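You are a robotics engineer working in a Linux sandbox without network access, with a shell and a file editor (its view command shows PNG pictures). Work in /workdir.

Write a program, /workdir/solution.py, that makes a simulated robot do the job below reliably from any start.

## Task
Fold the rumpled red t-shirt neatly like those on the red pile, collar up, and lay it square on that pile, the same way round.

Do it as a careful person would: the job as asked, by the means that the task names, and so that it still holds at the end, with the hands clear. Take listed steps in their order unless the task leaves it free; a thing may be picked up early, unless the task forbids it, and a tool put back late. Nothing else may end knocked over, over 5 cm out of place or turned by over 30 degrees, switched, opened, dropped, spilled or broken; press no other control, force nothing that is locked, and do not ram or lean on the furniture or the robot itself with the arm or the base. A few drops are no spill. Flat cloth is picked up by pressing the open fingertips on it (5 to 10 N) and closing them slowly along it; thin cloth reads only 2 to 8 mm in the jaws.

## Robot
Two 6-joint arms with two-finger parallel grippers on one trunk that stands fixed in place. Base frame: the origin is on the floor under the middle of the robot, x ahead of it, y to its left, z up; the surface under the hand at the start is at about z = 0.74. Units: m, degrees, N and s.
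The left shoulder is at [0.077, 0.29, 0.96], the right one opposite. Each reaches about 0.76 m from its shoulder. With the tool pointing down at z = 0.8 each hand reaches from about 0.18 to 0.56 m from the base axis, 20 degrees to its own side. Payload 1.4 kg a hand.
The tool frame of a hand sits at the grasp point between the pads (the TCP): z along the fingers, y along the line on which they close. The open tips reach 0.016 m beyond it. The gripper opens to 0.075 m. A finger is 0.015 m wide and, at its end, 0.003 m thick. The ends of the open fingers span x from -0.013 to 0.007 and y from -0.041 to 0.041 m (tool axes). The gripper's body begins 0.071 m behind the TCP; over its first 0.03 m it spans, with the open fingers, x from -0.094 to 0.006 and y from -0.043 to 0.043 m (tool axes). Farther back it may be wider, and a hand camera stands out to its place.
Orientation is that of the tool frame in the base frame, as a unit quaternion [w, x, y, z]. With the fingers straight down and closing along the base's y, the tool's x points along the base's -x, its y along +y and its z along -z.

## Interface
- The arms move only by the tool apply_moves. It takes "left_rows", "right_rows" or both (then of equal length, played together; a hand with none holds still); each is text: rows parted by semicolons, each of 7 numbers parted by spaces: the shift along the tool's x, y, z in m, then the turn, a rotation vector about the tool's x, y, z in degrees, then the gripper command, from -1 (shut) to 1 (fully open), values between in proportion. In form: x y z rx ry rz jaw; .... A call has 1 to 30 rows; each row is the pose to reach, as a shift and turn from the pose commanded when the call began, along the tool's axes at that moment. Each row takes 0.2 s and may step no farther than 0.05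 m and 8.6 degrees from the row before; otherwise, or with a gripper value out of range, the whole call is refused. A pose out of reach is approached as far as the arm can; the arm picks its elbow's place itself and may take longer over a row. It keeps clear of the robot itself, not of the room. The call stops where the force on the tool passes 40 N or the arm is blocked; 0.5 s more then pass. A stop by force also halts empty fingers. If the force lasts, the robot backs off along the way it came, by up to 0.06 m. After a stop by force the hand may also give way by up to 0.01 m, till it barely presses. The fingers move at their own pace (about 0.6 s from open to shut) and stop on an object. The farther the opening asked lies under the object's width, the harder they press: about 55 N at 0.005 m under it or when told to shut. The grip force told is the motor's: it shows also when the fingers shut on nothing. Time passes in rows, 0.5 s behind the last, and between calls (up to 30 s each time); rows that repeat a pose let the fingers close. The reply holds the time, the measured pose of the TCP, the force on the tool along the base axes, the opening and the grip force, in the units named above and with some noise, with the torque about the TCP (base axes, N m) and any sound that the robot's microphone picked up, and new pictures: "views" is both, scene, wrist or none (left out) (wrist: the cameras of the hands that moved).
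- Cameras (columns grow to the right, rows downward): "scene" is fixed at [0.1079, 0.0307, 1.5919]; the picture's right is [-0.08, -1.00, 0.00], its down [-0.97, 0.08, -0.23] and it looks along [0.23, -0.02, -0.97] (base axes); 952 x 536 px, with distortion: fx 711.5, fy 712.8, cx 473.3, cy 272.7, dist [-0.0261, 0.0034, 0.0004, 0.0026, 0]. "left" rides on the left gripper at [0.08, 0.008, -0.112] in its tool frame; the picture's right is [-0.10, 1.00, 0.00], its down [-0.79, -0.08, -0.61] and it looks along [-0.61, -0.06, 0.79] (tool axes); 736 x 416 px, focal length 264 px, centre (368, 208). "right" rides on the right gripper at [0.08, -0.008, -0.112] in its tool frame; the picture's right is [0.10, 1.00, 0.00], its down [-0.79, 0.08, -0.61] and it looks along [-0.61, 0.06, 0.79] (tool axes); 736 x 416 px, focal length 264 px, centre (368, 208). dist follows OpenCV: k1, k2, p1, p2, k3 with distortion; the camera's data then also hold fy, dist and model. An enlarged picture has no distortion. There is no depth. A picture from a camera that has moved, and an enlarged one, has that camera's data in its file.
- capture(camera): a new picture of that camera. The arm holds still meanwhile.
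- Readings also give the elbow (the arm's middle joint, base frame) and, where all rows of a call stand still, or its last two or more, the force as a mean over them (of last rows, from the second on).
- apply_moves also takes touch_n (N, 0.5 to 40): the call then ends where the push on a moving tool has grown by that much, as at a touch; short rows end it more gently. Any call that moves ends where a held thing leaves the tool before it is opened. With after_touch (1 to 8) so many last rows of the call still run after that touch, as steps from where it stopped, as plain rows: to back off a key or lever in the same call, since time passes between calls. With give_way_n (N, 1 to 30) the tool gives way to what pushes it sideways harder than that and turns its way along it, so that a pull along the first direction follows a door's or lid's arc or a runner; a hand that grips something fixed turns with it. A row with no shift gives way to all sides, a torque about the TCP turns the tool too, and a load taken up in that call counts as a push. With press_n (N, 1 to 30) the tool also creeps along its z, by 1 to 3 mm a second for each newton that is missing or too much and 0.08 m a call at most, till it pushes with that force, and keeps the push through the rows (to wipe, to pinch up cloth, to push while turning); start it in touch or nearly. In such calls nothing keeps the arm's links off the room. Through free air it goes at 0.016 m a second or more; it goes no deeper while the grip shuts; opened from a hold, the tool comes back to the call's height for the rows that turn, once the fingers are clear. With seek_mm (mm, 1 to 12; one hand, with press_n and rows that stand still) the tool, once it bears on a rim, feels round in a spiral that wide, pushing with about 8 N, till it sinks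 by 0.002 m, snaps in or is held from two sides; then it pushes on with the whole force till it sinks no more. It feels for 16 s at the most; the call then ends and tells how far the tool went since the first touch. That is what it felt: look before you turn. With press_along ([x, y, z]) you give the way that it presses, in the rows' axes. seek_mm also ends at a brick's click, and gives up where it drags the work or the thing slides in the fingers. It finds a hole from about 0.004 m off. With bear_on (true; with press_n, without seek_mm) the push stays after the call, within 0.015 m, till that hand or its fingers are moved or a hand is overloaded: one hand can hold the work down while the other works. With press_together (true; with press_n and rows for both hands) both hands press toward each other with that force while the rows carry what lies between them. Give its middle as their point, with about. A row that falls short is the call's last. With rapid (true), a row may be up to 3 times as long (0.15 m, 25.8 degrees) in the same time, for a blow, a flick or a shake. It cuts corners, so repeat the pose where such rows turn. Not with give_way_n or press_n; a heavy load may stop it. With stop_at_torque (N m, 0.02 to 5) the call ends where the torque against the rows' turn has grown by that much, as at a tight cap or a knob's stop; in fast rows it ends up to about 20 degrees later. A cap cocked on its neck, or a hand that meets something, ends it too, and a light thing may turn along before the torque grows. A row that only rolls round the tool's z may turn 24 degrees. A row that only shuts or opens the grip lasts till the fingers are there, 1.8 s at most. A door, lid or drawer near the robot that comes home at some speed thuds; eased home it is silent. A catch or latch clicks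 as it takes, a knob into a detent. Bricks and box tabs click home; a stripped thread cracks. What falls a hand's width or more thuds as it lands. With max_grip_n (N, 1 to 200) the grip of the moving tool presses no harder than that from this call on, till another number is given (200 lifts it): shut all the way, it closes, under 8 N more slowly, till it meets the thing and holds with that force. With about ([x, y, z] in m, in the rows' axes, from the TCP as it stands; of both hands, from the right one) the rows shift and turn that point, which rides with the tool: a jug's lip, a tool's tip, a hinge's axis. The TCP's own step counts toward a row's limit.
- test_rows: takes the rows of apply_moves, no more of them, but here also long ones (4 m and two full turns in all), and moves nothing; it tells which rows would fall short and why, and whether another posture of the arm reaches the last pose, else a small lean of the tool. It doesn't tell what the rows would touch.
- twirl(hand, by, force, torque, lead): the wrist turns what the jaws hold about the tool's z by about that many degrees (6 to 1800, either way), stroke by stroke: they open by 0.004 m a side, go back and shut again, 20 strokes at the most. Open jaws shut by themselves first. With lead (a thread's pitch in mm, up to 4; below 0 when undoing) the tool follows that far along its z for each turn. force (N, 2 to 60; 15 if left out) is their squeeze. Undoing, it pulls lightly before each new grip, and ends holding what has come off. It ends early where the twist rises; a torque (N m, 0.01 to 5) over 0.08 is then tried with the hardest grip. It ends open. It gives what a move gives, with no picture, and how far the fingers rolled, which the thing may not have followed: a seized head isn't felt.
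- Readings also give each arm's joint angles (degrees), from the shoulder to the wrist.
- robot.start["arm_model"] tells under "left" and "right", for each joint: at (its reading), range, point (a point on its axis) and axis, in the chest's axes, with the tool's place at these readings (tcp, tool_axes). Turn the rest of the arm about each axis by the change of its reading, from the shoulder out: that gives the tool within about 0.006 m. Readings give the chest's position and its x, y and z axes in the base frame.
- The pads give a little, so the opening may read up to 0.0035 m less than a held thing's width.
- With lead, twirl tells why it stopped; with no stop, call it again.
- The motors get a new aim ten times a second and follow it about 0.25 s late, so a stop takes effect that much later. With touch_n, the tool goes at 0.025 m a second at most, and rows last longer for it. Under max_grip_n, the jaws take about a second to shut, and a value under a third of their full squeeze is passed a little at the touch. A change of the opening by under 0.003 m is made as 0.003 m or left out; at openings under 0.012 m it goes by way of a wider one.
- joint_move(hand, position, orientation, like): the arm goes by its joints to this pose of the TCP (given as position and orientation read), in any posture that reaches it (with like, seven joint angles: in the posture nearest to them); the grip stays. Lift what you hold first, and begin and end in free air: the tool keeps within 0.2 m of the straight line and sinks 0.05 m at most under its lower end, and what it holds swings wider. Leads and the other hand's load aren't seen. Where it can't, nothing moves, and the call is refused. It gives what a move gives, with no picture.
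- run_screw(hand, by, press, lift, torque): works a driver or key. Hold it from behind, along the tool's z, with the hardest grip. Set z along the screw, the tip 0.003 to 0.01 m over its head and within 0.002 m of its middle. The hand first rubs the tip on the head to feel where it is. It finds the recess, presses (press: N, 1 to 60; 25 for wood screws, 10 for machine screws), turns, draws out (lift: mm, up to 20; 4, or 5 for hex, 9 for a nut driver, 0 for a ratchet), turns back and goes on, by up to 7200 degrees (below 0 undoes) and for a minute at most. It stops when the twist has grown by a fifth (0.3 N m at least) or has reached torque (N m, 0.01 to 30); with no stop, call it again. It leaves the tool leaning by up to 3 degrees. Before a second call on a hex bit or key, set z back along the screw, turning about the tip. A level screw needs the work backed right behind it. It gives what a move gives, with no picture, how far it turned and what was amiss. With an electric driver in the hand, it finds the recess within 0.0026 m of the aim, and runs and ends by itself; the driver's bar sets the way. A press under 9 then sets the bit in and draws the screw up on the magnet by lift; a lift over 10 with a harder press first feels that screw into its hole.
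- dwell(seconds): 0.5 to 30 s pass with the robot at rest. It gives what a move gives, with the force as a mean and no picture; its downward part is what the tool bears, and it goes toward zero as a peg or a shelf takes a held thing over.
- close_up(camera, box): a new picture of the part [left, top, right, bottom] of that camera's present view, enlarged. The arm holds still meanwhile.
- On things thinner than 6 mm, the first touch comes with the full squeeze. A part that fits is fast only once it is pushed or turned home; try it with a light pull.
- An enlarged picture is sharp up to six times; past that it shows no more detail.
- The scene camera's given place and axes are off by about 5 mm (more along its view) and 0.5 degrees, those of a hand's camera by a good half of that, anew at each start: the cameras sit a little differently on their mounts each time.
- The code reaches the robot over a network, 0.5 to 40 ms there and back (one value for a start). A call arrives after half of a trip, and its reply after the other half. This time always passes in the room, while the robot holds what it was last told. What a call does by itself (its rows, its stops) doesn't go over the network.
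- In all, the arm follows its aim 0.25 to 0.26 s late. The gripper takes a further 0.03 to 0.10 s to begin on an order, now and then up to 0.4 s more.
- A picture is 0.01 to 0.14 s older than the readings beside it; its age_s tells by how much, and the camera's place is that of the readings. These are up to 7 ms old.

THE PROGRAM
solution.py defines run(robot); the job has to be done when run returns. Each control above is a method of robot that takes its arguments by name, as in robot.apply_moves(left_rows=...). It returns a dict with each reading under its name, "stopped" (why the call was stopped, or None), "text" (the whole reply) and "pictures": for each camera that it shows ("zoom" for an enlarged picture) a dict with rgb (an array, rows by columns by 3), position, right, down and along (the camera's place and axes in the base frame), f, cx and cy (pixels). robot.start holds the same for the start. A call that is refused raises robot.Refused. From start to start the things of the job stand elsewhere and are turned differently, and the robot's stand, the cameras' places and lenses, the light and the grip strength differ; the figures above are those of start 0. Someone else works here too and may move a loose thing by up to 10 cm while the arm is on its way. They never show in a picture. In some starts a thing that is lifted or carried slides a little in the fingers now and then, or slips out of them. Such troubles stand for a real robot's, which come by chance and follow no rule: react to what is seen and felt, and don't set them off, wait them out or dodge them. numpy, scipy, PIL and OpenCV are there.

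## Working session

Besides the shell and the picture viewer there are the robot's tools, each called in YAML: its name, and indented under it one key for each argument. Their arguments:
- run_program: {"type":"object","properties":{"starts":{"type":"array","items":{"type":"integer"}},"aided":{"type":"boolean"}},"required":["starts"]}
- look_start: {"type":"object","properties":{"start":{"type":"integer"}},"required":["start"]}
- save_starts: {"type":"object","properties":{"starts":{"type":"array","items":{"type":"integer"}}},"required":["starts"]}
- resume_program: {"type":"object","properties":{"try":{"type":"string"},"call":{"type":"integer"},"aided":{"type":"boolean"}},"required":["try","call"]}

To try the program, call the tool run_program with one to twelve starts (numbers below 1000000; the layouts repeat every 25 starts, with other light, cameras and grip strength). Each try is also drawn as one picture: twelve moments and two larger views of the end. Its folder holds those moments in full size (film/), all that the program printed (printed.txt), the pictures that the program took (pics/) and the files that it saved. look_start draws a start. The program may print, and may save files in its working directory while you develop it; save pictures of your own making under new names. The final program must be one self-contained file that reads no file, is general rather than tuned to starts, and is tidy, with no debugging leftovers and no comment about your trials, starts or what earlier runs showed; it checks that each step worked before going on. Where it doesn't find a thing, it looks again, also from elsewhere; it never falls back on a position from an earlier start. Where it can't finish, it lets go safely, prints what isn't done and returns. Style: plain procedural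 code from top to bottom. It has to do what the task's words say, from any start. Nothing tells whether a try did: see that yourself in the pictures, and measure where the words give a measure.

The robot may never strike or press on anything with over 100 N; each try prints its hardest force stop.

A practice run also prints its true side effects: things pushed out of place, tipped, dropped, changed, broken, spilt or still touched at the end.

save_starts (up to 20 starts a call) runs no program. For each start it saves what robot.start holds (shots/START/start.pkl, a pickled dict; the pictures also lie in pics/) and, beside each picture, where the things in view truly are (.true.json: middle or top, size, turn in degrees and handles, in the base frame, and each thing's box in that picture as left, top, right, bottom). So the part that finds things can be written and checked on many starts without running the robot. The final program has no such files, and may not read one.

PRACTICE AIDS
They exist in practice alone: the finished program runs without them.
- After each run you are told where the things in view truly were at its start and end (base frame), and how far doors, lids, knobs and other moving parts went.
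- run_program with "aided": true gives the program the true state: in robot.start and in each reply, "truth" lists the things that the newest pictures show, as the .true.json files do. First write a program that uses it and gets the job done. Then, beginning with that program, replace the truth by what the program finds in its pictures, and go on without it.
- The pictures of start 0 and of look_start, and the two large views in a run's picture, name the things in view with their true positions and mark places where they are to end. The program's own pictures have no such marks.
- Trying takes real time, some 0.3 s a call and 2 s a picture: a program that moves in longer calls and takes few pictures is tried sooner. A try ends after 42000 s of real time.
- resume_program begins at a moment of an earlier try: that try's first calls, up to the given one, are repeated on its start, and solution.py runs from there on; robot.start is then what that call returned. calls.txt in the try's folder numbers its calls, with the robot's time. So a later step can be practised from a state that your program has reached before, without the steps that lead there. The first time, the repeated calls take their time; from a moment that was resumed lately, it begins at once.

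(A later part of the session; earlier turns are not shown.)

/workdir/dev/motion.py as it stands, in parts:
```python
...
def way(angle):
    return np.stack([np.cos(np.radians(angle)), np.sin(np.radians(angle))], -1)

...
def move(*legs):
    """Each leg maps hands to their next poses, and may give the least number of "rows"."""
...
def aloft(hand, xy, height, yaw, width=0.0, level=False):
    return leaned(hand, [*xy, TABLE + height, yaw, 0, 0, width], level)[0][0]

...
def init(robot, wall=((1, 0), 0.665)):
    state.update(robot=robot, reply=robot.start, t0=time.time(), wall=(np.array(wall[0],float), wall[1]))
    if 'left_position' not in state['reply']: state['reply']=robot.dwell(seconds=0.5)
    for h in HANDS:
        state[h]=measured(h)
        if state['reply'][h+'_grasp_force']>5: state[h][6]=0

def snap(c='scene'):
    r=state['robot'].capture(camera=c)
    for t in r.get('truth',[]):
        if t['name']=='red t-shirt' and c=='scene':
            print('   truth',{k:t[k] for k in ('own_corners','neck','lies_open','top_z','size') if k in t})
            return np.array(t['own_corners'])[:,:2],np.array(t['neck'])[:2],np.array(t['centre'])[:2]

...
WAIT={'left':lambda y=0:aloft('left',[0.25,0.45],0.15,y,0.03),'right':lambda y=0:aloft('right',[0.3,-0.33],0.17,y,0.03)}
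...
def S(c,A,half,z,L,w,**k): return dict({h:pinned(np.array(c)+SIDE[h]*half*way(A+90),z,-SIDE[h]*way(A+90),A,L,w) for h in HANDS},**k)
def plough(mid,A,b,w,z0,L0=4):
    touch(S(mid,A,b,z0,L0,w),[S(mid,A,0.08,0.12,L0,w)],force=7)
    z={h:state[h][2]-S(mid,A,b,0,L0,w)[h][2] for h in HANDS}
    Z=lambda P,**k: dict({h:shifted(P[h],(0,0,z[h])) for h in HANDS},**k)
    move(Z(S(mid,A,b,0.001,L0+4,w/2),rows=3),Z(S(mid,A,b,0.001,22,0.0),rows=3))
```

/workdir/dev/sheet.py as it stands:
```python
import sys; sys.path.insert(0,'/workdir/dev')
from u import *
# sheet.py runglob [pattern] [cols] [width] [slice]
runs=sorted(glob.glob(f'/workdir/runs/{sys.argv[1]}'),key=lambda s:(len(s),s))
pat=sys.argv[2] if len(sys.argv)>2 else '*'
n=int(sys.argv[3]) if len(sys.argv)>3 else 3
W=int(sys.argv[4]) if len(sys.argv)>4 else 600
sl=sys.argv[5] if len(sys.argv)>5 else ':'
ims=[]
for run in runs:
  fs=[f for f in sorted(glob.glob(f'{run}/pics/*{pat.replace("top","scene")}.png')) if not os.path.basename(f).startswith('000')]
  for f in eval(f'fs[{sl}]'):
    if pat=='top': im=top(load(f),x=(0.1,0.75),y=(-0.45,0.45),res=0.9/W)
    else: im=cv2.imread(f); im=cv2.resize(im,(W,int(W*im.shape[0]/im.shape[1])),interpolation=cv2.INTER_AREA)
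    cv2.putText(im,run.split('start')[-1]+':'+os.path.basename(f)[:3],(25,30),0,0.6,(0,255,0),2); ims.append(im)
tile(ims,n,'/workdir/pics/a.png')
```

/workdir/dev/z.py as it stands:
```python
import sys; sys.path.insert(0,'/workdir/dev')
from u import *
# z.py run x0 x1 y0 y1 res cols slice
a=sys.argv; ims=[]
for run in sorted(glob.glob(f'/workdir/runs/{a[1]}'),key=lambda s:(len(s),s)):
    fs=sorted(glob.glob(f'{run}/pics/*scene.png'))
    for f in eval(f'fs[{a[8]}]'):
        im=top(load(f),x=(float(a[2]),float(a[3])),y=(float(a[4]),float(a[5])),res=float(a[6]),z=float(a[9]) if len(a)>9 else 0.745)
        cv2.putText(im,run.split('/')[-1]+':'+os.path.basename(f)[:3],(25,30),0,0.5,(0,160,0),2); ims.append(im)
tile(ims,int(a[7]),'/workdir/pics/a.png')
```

```bash
cd /workdir; cut -c1-200 runs/032_start100/log.txt | tail -20; python3 dev/sheet.py '032_*' '*' 3 560 1:
```

```text
[76] t=83.2 lr | [0.346 0.111 0.744] [59.  3. -2.] e=[-1. -1.  2.] F=[1.1, -0.1, 6.9] w=0.0461 | [0.502 0.019 0.747] [59.  9. 11.] e=[0. 0. 5.] F=[4.9, 4.1, 6.4] w=0.0438  
[184] t=85.2 lr | [0.367 0.097 0.747] [ 59.  19. -12.] e=[ 1. -3.  2.] F=[-0.5, -0.4, 4.4] w=0.0025 | [0.486 0.032 0.748] [59. -2. 24.] e=[4. 2. 3.] F=[-9.5, -6.4, 6.0] w=0.0016  
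[378] t=88.9 lr | [0.426 0.202 0.889] [ 59.  34. -20.] e=[-2. -1. -1.] F=[-2.9, -1.4, -0.4] w=0.0023 | [0.543 0.132 0.889] [59. 10. 60.] e=[-1. -1. -1.] F=[11.7, 5.8, -0.9] w=0.0016  
[558] t=92.9 lr | [0.314 0.014 0.765] [ 59.  34. -21.] e=[-0. -0.  0.] F=[-1.9, 3.7, 4.0] w=0.0023 | [ 0.429 -0.055  0.765] [ 59. -22.  29.] e=[-2.  1. -0.] F=[9.1, 2.9, -1.9] w=0.0016  
[628] t=94.2 lr | [0.285 0.03  0.77 ] [ 59.  31. -17.] e=[  35. -420. -120.] F=[2.8, -1.4, -4.2] w=0.0254 | [ 0.461 -0.075  0.772] [ 59. -17.  31.] e=[ 161.  255. -138.] F=[-11.5, -3.6, 1.5] w=0.0248 
   truth {'own_corners': [[0.352, 0.03, 0.741], [0.417, -0.029, 0.743], [0.411, 0.109, 0.759], [0.438, 0.075, 0.741]], 'neck': [0.474, 0.156, 0.742], 'lies_open': 0.29, 'top_z': 0.786}
```

View /workdir/pics/a.png

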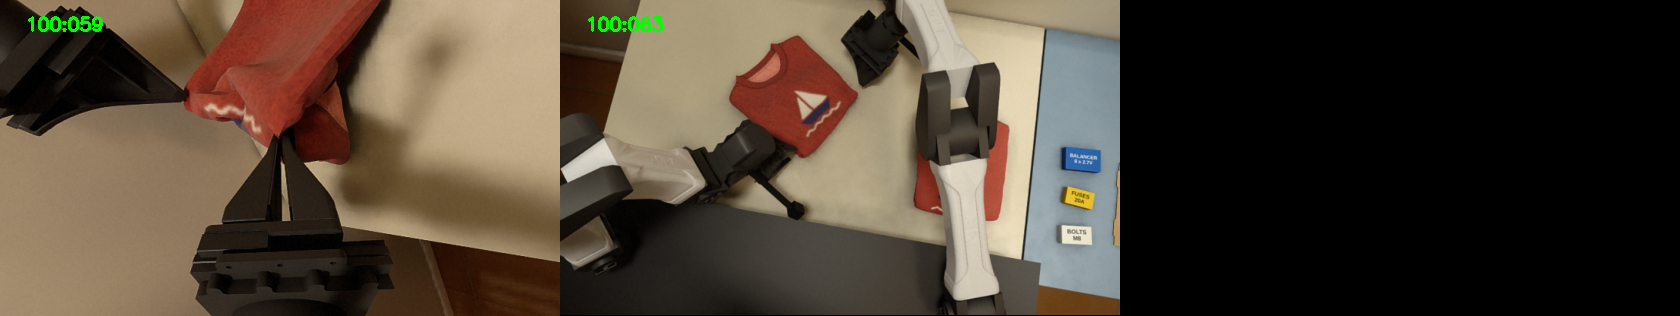

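```bash
cd /workdir; grep -o "\['.*" runs/032_start100/log.txt;grep -o '\[".*' runs/032_start100/log.txt; tail -4 runs/032*/calls.txt; python3 dev/z.py '032_*' 0.22 0.6 -0.15 0.27 0.0006 1 -1: 0.765
```

```text
["left hand out of reach, approached as far as the arm can: row 4 (row 4: the arm would meet the robot's body; short by 0.006 m and 0.0 degrees)"]
42 88.9 s capture
43 92.9 s apply_moves
44 94.2 s apply_moves
45 94.2 s capture
```

View /workdir/pics/a.png

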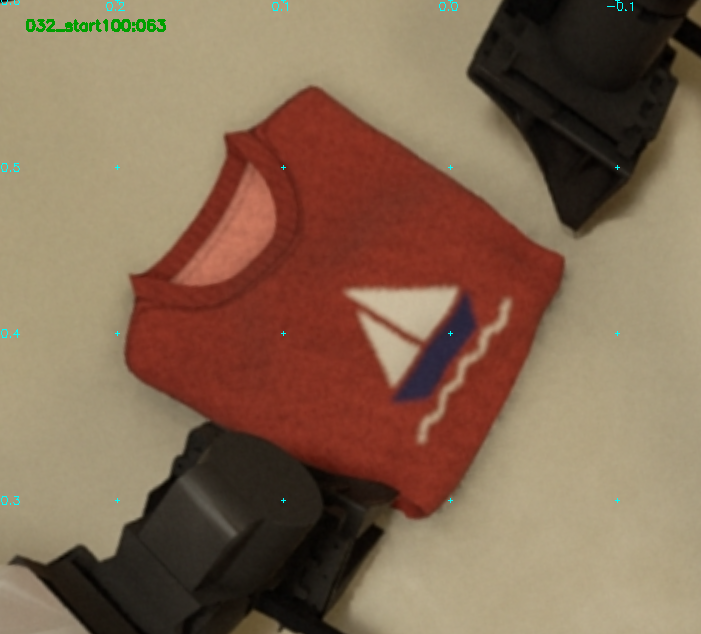

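```bash
cd /workdir; cat > solution.py <<'E'
import sys; sys.path.insert(0,'/workdir/dev')
from motion import *
from motion import print
def run(robot):
    init(robot); A=59; a=way(A)
    mid=np.array([0.424,0.065]); b=0.068
    plough(mid,A,b,0.045,0.005); L=40; y=-0.297; d=b+0.004
    move(S(mid,A,d,0.05,L,0),S(mid-0.03*a,A,d,0.2,L,0),S([0.44,-0.12],25,d,0.27,L,0),S([0.48,y],0,d,0.275,L,0),S([0.485,y],0,d,0.265,L,0,rows=2),
    S([0.47,y],0,d,0.245,L,0),S([0.285,y],0,d,0.085,L,0,step=0.035),S([0.24,y],0,d,0.066,L,0))
    move(S([0.24,y],0,d,0.072,L,0.025,rows=2),S([0.24,y],0,0.11,0.085,L,0.025,rows=2),S([0.25,y],0,0.15,0.15,40,0.025),dict(left=aloft('left',[0.4,0.1],0.25,-30,0.03),right=aloft('right',[0.3,-0.55],0.25,0,0.03))); snap()
E
python3 dev/dry.py 100
```

```text
dry time 19.7
```

resume_program:
  try: "030_start100"
  call: 38
  aided: true

```text
start 100: the program ran to its end; ended at 98 s after 6 calls; force stops 0; side effects: none; picture: runs/033_start100/film.png
truly, at the start (base frame, m): red t-shirt middle [0.372, 0.009, 0.762], its own corners (two of the hem, then the upper outer ends) [[0.334, -0.031, 0.743], [0.374, 0.016, 0.742], [0.426, -0.036, 0.741], [0.289, 0.1, 0.741]], the middle of its top edge [0.402, 0.059, 0.742], 22% lying open; folded red t-shirt middle [0.333, -0.297, 0.771], turned -89.0 degrees; folded red t-shirt middle [0.344, -0.304, 0.75], turned -91.0 degrees; balancer pack middle [0.385, -0.547, 0.749], turned -86.0 degrees; fuse pack middle [0.305, -0.547, 0.748], turned -95.0 degrees; bolt pack middle [0.23, -0.547, 0.748], turned -83.0 degrees
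truly, at the end (base frame, m): red t-shirt middle [0.349, -0.29, 0.792], its own corners (two of the hem, then the upper outer ends) [[0.444, -0.213, 0.775], [0.426, -0.409, 0.742], [0.42, -0.336, 0.787], [0.419, -0.236, 0.792]], the middle of its top edge [0.459, -0.282, 0.787], 34% lying open; fuse pack middle [0.305, -0.547, 0.748], turned -95.0 degrees; bolt pack middle [0.23, -0.547, 0.748], turned -83.0 degrees; balancer pack middle [0.385, -0.547, 0.749], turned -86.0 degrees; flat card box inner wall middle [0.31, -0.657, 0.741], turned to -0.0 degrees (shut 90.0, open 0.0); flat card box wall top middle [0.31, -0.688, 0.741], turned to -0.0 degrees (shut 90.0, open 0.0); flat card box front wall middle [0.31, -0.719, 0.741], turned to -0.0 degrees (shut 90.0, open 0.0); flat card box left front ear middle [0.429, -0.72, 0.741], turned to -0.0 degrees (shut 90.0, open 0.0); folded red t-shirt middle [0.333, -0.297, 0.771], turned -89.0 degrees; folded red t-shirt middle [0.344, -0.304, 0.75], turned -91.0 degrees; flat card box middle [0.31, -0.82, 0.741], turned -180.0 degrees; flat card box left side middle [0.429, -0.82, 0.741], turned to -0.0 degrees (shut 90.0, open 0.0)
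truly, parts that move: flat card box inner wall turns from 90 (shut) to 0 (open) degrees: -0 at the start, -0 to -0 on the way, -0 at the end; flat card box wall top turns from 90 (shut) to 0 (open) degrees: -0 at the start, -0 to -0 on the way, -0 at the end; flat card box front wall turns from 90 (shut) to 0 (open) degrees: -0 at the start, -0 to -0 on the way, -0 at the end; flat card box left front ear turns from 90 (shut) to 0 (open) degrees: -0 at the start, -0 to -0 on the way, -0 at the end; flat card box left side turns from 90 (shut) to 0 (open) degrees: -0 at the start, -0 to -0 on the way, -0 at the end
```

```bash
cd /workdir; cut -c1-200 runs/033_start100/log.txt | tail -20; python3 dev/z.py '033_*' 0.16 0.5 -0.46 -0.12 0.0006 1 -1: 0.8
```

```text
[81] t=83.2 lr | [0.346 0.11  0.744] [59.  3. -2.] e=[-1. -1.  2.] F=[0.8, 0.3, 7.1] w=0.046 | [0.502 0.018 0.747] [59.  9. 11.] e=[ 0. -0.  5.] F=[-5.7, -3.5, 5.5] w=0.0439  
[176] t=85.2 lr | [0.366 0.097 0.747] [ 59.  19. -12.] e=[ 1. -3.  2.] F=[0.8, -1.2, 3.6] w=0.0021 | [0.486 0.032 0.749] [59. -2. 24.] e=[3. 2. 4.] F=[5.8, 1.6, 5.4] w=0.0015  
[411] t=92.0 lr | [ 0.477 -0.225  0.992] [  0.  16. -59.] e=[-0.  0. -3.] F=[-10.6, 8.4, -2.4] w=0.002 | [ 0.478 -0.369  0.995] [ 0. 22. 36.] e=[0. 0. 0.] F=[1.2, -1.1, 1.0] w=0.0008  
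[533] t=94.7 lr | [ 0.24  -0.227  0.804] [ -0.   0. -40.] e=[ 0. -2. -2.] F=[2.6, -3.7, -0.7] w=0.002 | [ 0.24  -0.369  0.806] [ 0.  0. 40.] e=[0. 0. 0.] F=[1.5, -1.1, -0.2] w=0.0008  
[600] t=98.4 lr | [0.4   0.098 0.991] [-30.   9.  -5.] e=[ 0. -2.  1.] F=[-4.1, 1.9, -2.0] w=0.0311 | [ 0.3   -0.549  0.99 ] [ 0.  3. -3.] e=[ 0.  1. -0.] F=[0.8, -1.0, -0.3] w=0.0309  
   truth {'own_corners': [[0.444, -0.213, 0.775], [0.426, -0.409, 0.742], [0.42, -0.336, 0.787], [0.419, -0.236, 0.792]], 'neck': [0.459, -0.282, 0.787], 'lies_open': 0.34, 'top_z': 0.826}
```

View /workdir/pics/a.png

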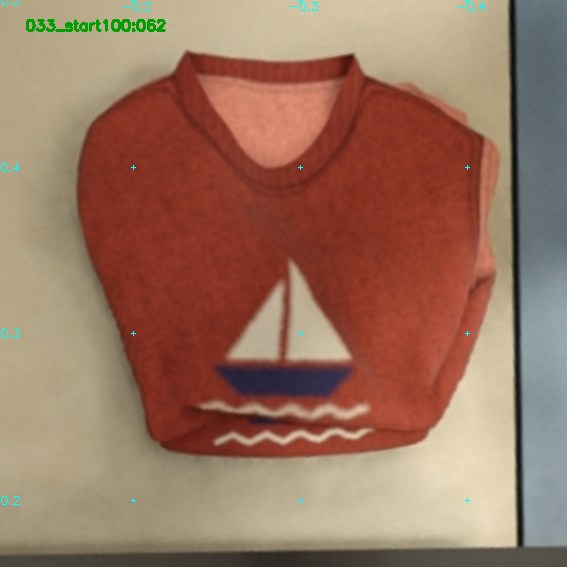

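```bash
cd /workdir; cat > solution.py <<'E'
import sys; sys.path.insert(0,'/workdir/dev')
from motion import *
from motion import print
DRY=[[[0.61,0.25],[0.61,-0.05],[0.3,-0.12],[0.3,0.3],[0.455,0.09],[0.4,0.09]]]
def run(robot):
    init(robot); A=59; a=way(A);  W=[dict(left=WAIT['left'](),right=WAIT['right'](30))]
    mid=np.array([0.424,0.065]); b=0.064
    plough(mid,A,b,0.048,0.005); L=30; r=mid+0.14*a
    up_=[S(mid+0.015*a,A,b,0.05,L,0),S(mid+0.06*a,A,b,0.125,L,0),S(r,A,b,0.16,L,0)]
    A=67; a=way(A); e=r-0.3*a
    move(*up_,S(r-0.15*a,A,b,0.15,L,0,step=0.03)); snap()
    move(S(r-0.26*a,A,b,0.055,20,0,step=0.03),S(e,A,b,0.025,15,0))
    move(S(e,A,b,0.03,15,0.025,rows=2),S(e,A,0.085,0.05,10,0.025,rows=2),S(e,A,0.1,0.12,10,0.025),*W); c,n,m=snap()
    g=n-0.058*a; b=0.07
    plough(g,A,b,0.055,0.009,6); snap('left'); snap('right')
    y=-0.297; d=b; L=30
    move(S(g-0.02*a,A,d,0.07,L,0),S(g-0.12*a,A,d,0.22,L,0)); snap('left')
    move(S([0.32,-0.15],25,d,0.26,L,0),S([0.23,y],0,d,0.26,L,0),S([0.225,y],0,d,0.25,L,0,rows=2))
    move(S([0.225,y],0,d,0.215,L,0),S([0.35,y],0,d,0.1,L,0,step=0.03),S([0.395,y],0,d,0.066,L,0))
    move(S([0.395,y],0,d,0.072,L,0.025,rows=2),S([0.395,y],0,0.11,0.085,L,0.025,rows=4),S([0.39,y],0,0.15,0.15,40,0.025),dict(left=aloft('left',[0.4,0.1],0.25,-30,0.03),right=aloft('right',[0.3,-0.55],0.25,0,0.03))); snap()
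    robot.close_up(camera='scene',box=[500,140,880,410])
E
python3 dev/dry.py 100
```

```text
  !! tight left [ 2.8900e-01 -5.3000e-02  7.8800e-01  6.7000e+01  3.0990e+01 -3.7455e+01
  !! tight left [ 2.7600e-01 -4.7000e-02  8.5800e-01  6.7000e+01  3.2933e+01 -4.2143e+01
dry time 40.5
```

resume_program:
  try: "030_start100"
  call: 38
  aided: true

```text
start 100: the program ran to its end; ended at 96 s after 7 calls; force stops 0; side effects: none; picture: runs/034_start100/film.png
truly, at the start (base frame, m): red t-shirt middle [0.372, 0.009, 0.762], its own corners (two of the hem, then the upper outer ends) [[0.334, -0.031, 0.743], [0.374, 0.016, 0.742], [0.426, -0.036, 0.741], [0.289, 0.1, 0.741]], the middle of its top edge [0.402, 0.059, 0.742], 22% lying open; folded red t-shirt middle [0.333, -0.297, 0.771], turned -89.0 degrees; folded red t-shirt middle [0.344, -0.304, 0.75], turned -91.0 degrees; balancer pack middle [0.385, -0.547, 0.749], turned -86.0 degrees; fuse pack middle [0.305, -0.547, 0.748], turned -95.0 degrees; bolt pack middle [0.23, -0.547, 0.748], turned -83.0 degrees
truly, at the end (base frame, m): red t-shirt middle [0.409, -0.011, 0.758], its own corners (two of the hem, then the upper outer ends) [[0.37, 0.033, 0.741], [0.435, -0.038, 0.741], [0.44, 0.037, 0.741], [0.416, 0.065, 0.744]], the middle of its top edge [0.458, 0.096, 0.742], 29% lying open; folded red t-shirt middle [0.333, -0.297, 0.771], turned -89.0 degrees; folded red t-shirt middle [0.344, -0.304, 0.75], turned -91.0 degrees; balancer pack middle [0.385, -0.547, 0.749], turned -86.0 degrees
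```

```bash
cd /workdir; cut -c1-200 runs/034_start100/log.txt | tail -20; python3 dev/sheet.py '034_*' '*' 3 600 1:
```

```text
[42] t=83.2 lr | [0.348 0.109 0.744] [59.  4. -2.] e=[-1. -1.  2.] F=[2.5, -0.3, 6.4] w=0.0491 | [0.499 0.02  0.748] [59.  9. 11.] e=[0. 0. 5.] F=[-6.2, -4.1, 5.4] w=0.0469  
[89] t=85.2 lr | [0.37  0.095 0.747] [ 59.  19. -12.] e=[ 0. -3.  2.] F=[1.2, -1.3, 3.9] w=0.0027 | [0.482 0.033 0.748] [59. -2. 24.] e=[3. 1. 3.] F=[-8.5, -6.2, 5.4] w=0.0018  
[187] t=90.3 lr | [0.376 0.072 0.889] [ 66.  27. -12.] e=[-2. -0. -1.] F=[-1.7, 1.5, -1.9] w=0.0027 | [0.495 0.023 0.889] [67.  4. 36.] e=[-1.  1. -1.] F=[12.0, 5.6, 1.1] w=0.0018  
   truth {'own_corners': [[0.38, 0.078, 0.741], [0.448, 0.006, 0.742], [0.459, 0.094, 0.741], [0.434, 0.12, 0.741]], 'neck': [0.481, 0.16, 0.742], 'lies_open': 0.23, 'top_z': 0.896}
[246] t=92.9 lr | [ 0.321 -0.068  0.768] [ 67.  38. -39.] e=[ 1. -2.  3.] F=[0.6, 0.1, 4.4] w=0.0026 | [ 0.437 -0.116  0.765] [ 67. -14.   6.] e=[-1.  0. -0.] F=[5.0, 3.2, -0.5] w=0.0018  
  !! tight left [ 2.8900e-01 -5.3000e-02  7.8800e-01  6.7000e+01  3.0990e+01 -3.7455e+01
  2.5000e-02] -0.001
  !! tight left [ 2.7600e-01 -4.7000e-02  8.5800e-01  6.7000e+01  3.2933e+01 -4.2143e+01
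  2.5000e-02] -0.004
[300] t=96.0 lr | [ 0.29  -0.051  0.786] [ 66.  31. -38.] e=[  40. -501. -104.] F=[-0.7, -0.3, -2.5] w=0.0245 | [ 0.47 -0.13  0.8 ] [67. -9.  4.] e=[ 170.  200. -110.] F=[-3.2, -1.1, -1.3] w=0.0248  [
   truth {'own_corners': [[0.37, 0.033, 0.741], [0.435, -0.038, 0.741], [0.44, 0.037, 0.741], [0.416, 0.065, 0.744]], 'neck': [0.458, 0.096, 0.742], 'lies_open': 0.29, 'top_z': 0.791}
```

View /workdir/pics/a.png

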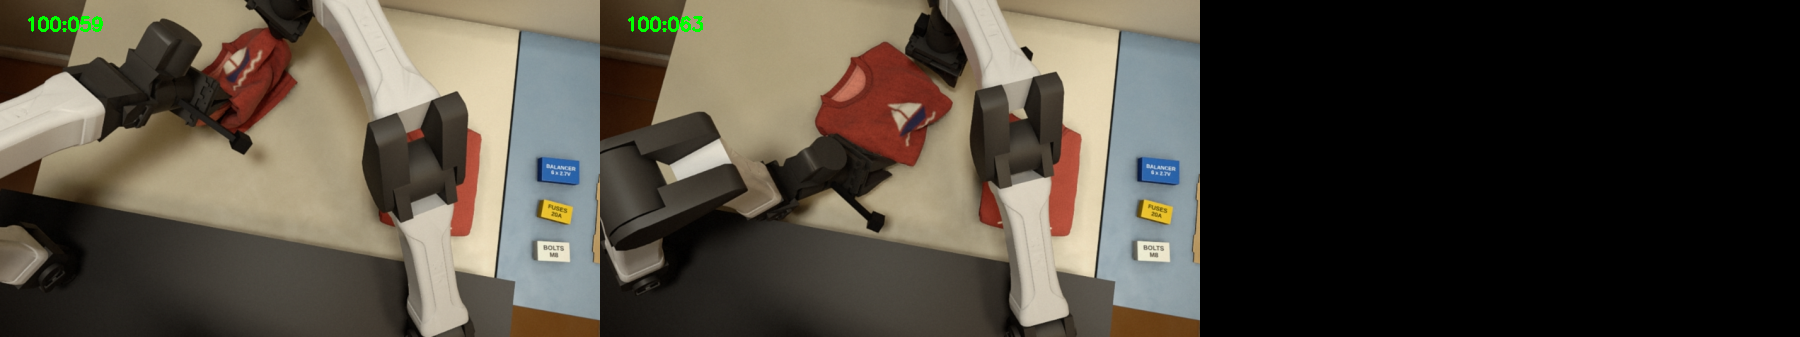

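```bash
cd /workdir; cat runs/013_start50/solution.py | tail -n +4; cat runs/016_start25/solution.py | tail -n +4; python3 dev/z.py '01[2346]_*' 0.15 0.7 -0.2 0.38 0.0018 6 : 0.75
```

```text
def run(robot):
    init(robot)
    xy=np.array([0.335,0.12]); R=ori(-90,0); w=0.05
    go(dict(right=([0.33,-0.15,0.9],ori(80,10),1),left=([0.33,0.3,0.95],ori(-30),jaw(w))),dict(right=([0.32,-0.03,0.80],),left=([*xy,0.82],R)))
    snap('left'); snap('right')
    go(dict(left=([*xy,0.775],)),dict(left=([*xy,0.757],)))
    snap('right')
    z=meas(S['r'],'left')[0][2]
    for dz in (0.008,0.006,0.004,0.002):
        go(dict(left=([*xy,z+0.02],None,jaw(w)),n=3),dict(left=([*xy,z+dz],),n=2),dict(left=([*(xy+[0,0.002]),z+dz],None,-1),n=5))
        snap('right')
        if S['r']['left_width']>0.0006: break
    go(dict(left=([xy[0]-0.02,xy[1],0.82],),n=3)); snap('right')
    go(dict(left=([0.26,xy[1],0.85],ori(-90,15,180))),dict(left=([0.2,xy[1],0.82],ori(-90,40,180)))); snap('right'); snap()
def run(robot):
    init(robot)
    pinch(dict(left=aloft('left',[0.243,0.11],0,-90,0.035,True)),[dict(left=aloft('left',[0.33,0.3],0.17,-50,0.035))])
    move(dict(left=aloft('left',[0.22,0.095],0.04,-90)),dict(left=aloft('left',[0.195,0.09],0.015,-90)))
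    release(['left'],[dict(left=aloft('left',[0.28,0.15],0.13,-60,0.03)),dict(left=WAIT['left'](),right=WAIT['right']())],0.025); c,n,m=snap()
    fold('left',c[3]-[0,0.015],[0.31,0.07],0,after=[dict(left=WAIT['left']())]); c,n,m=snap()
    fold('right',c[2],[0.30,0.10],0,pull=[0.30,-0.125],after=[dict(right=WAIT['right']())]); snap()
```

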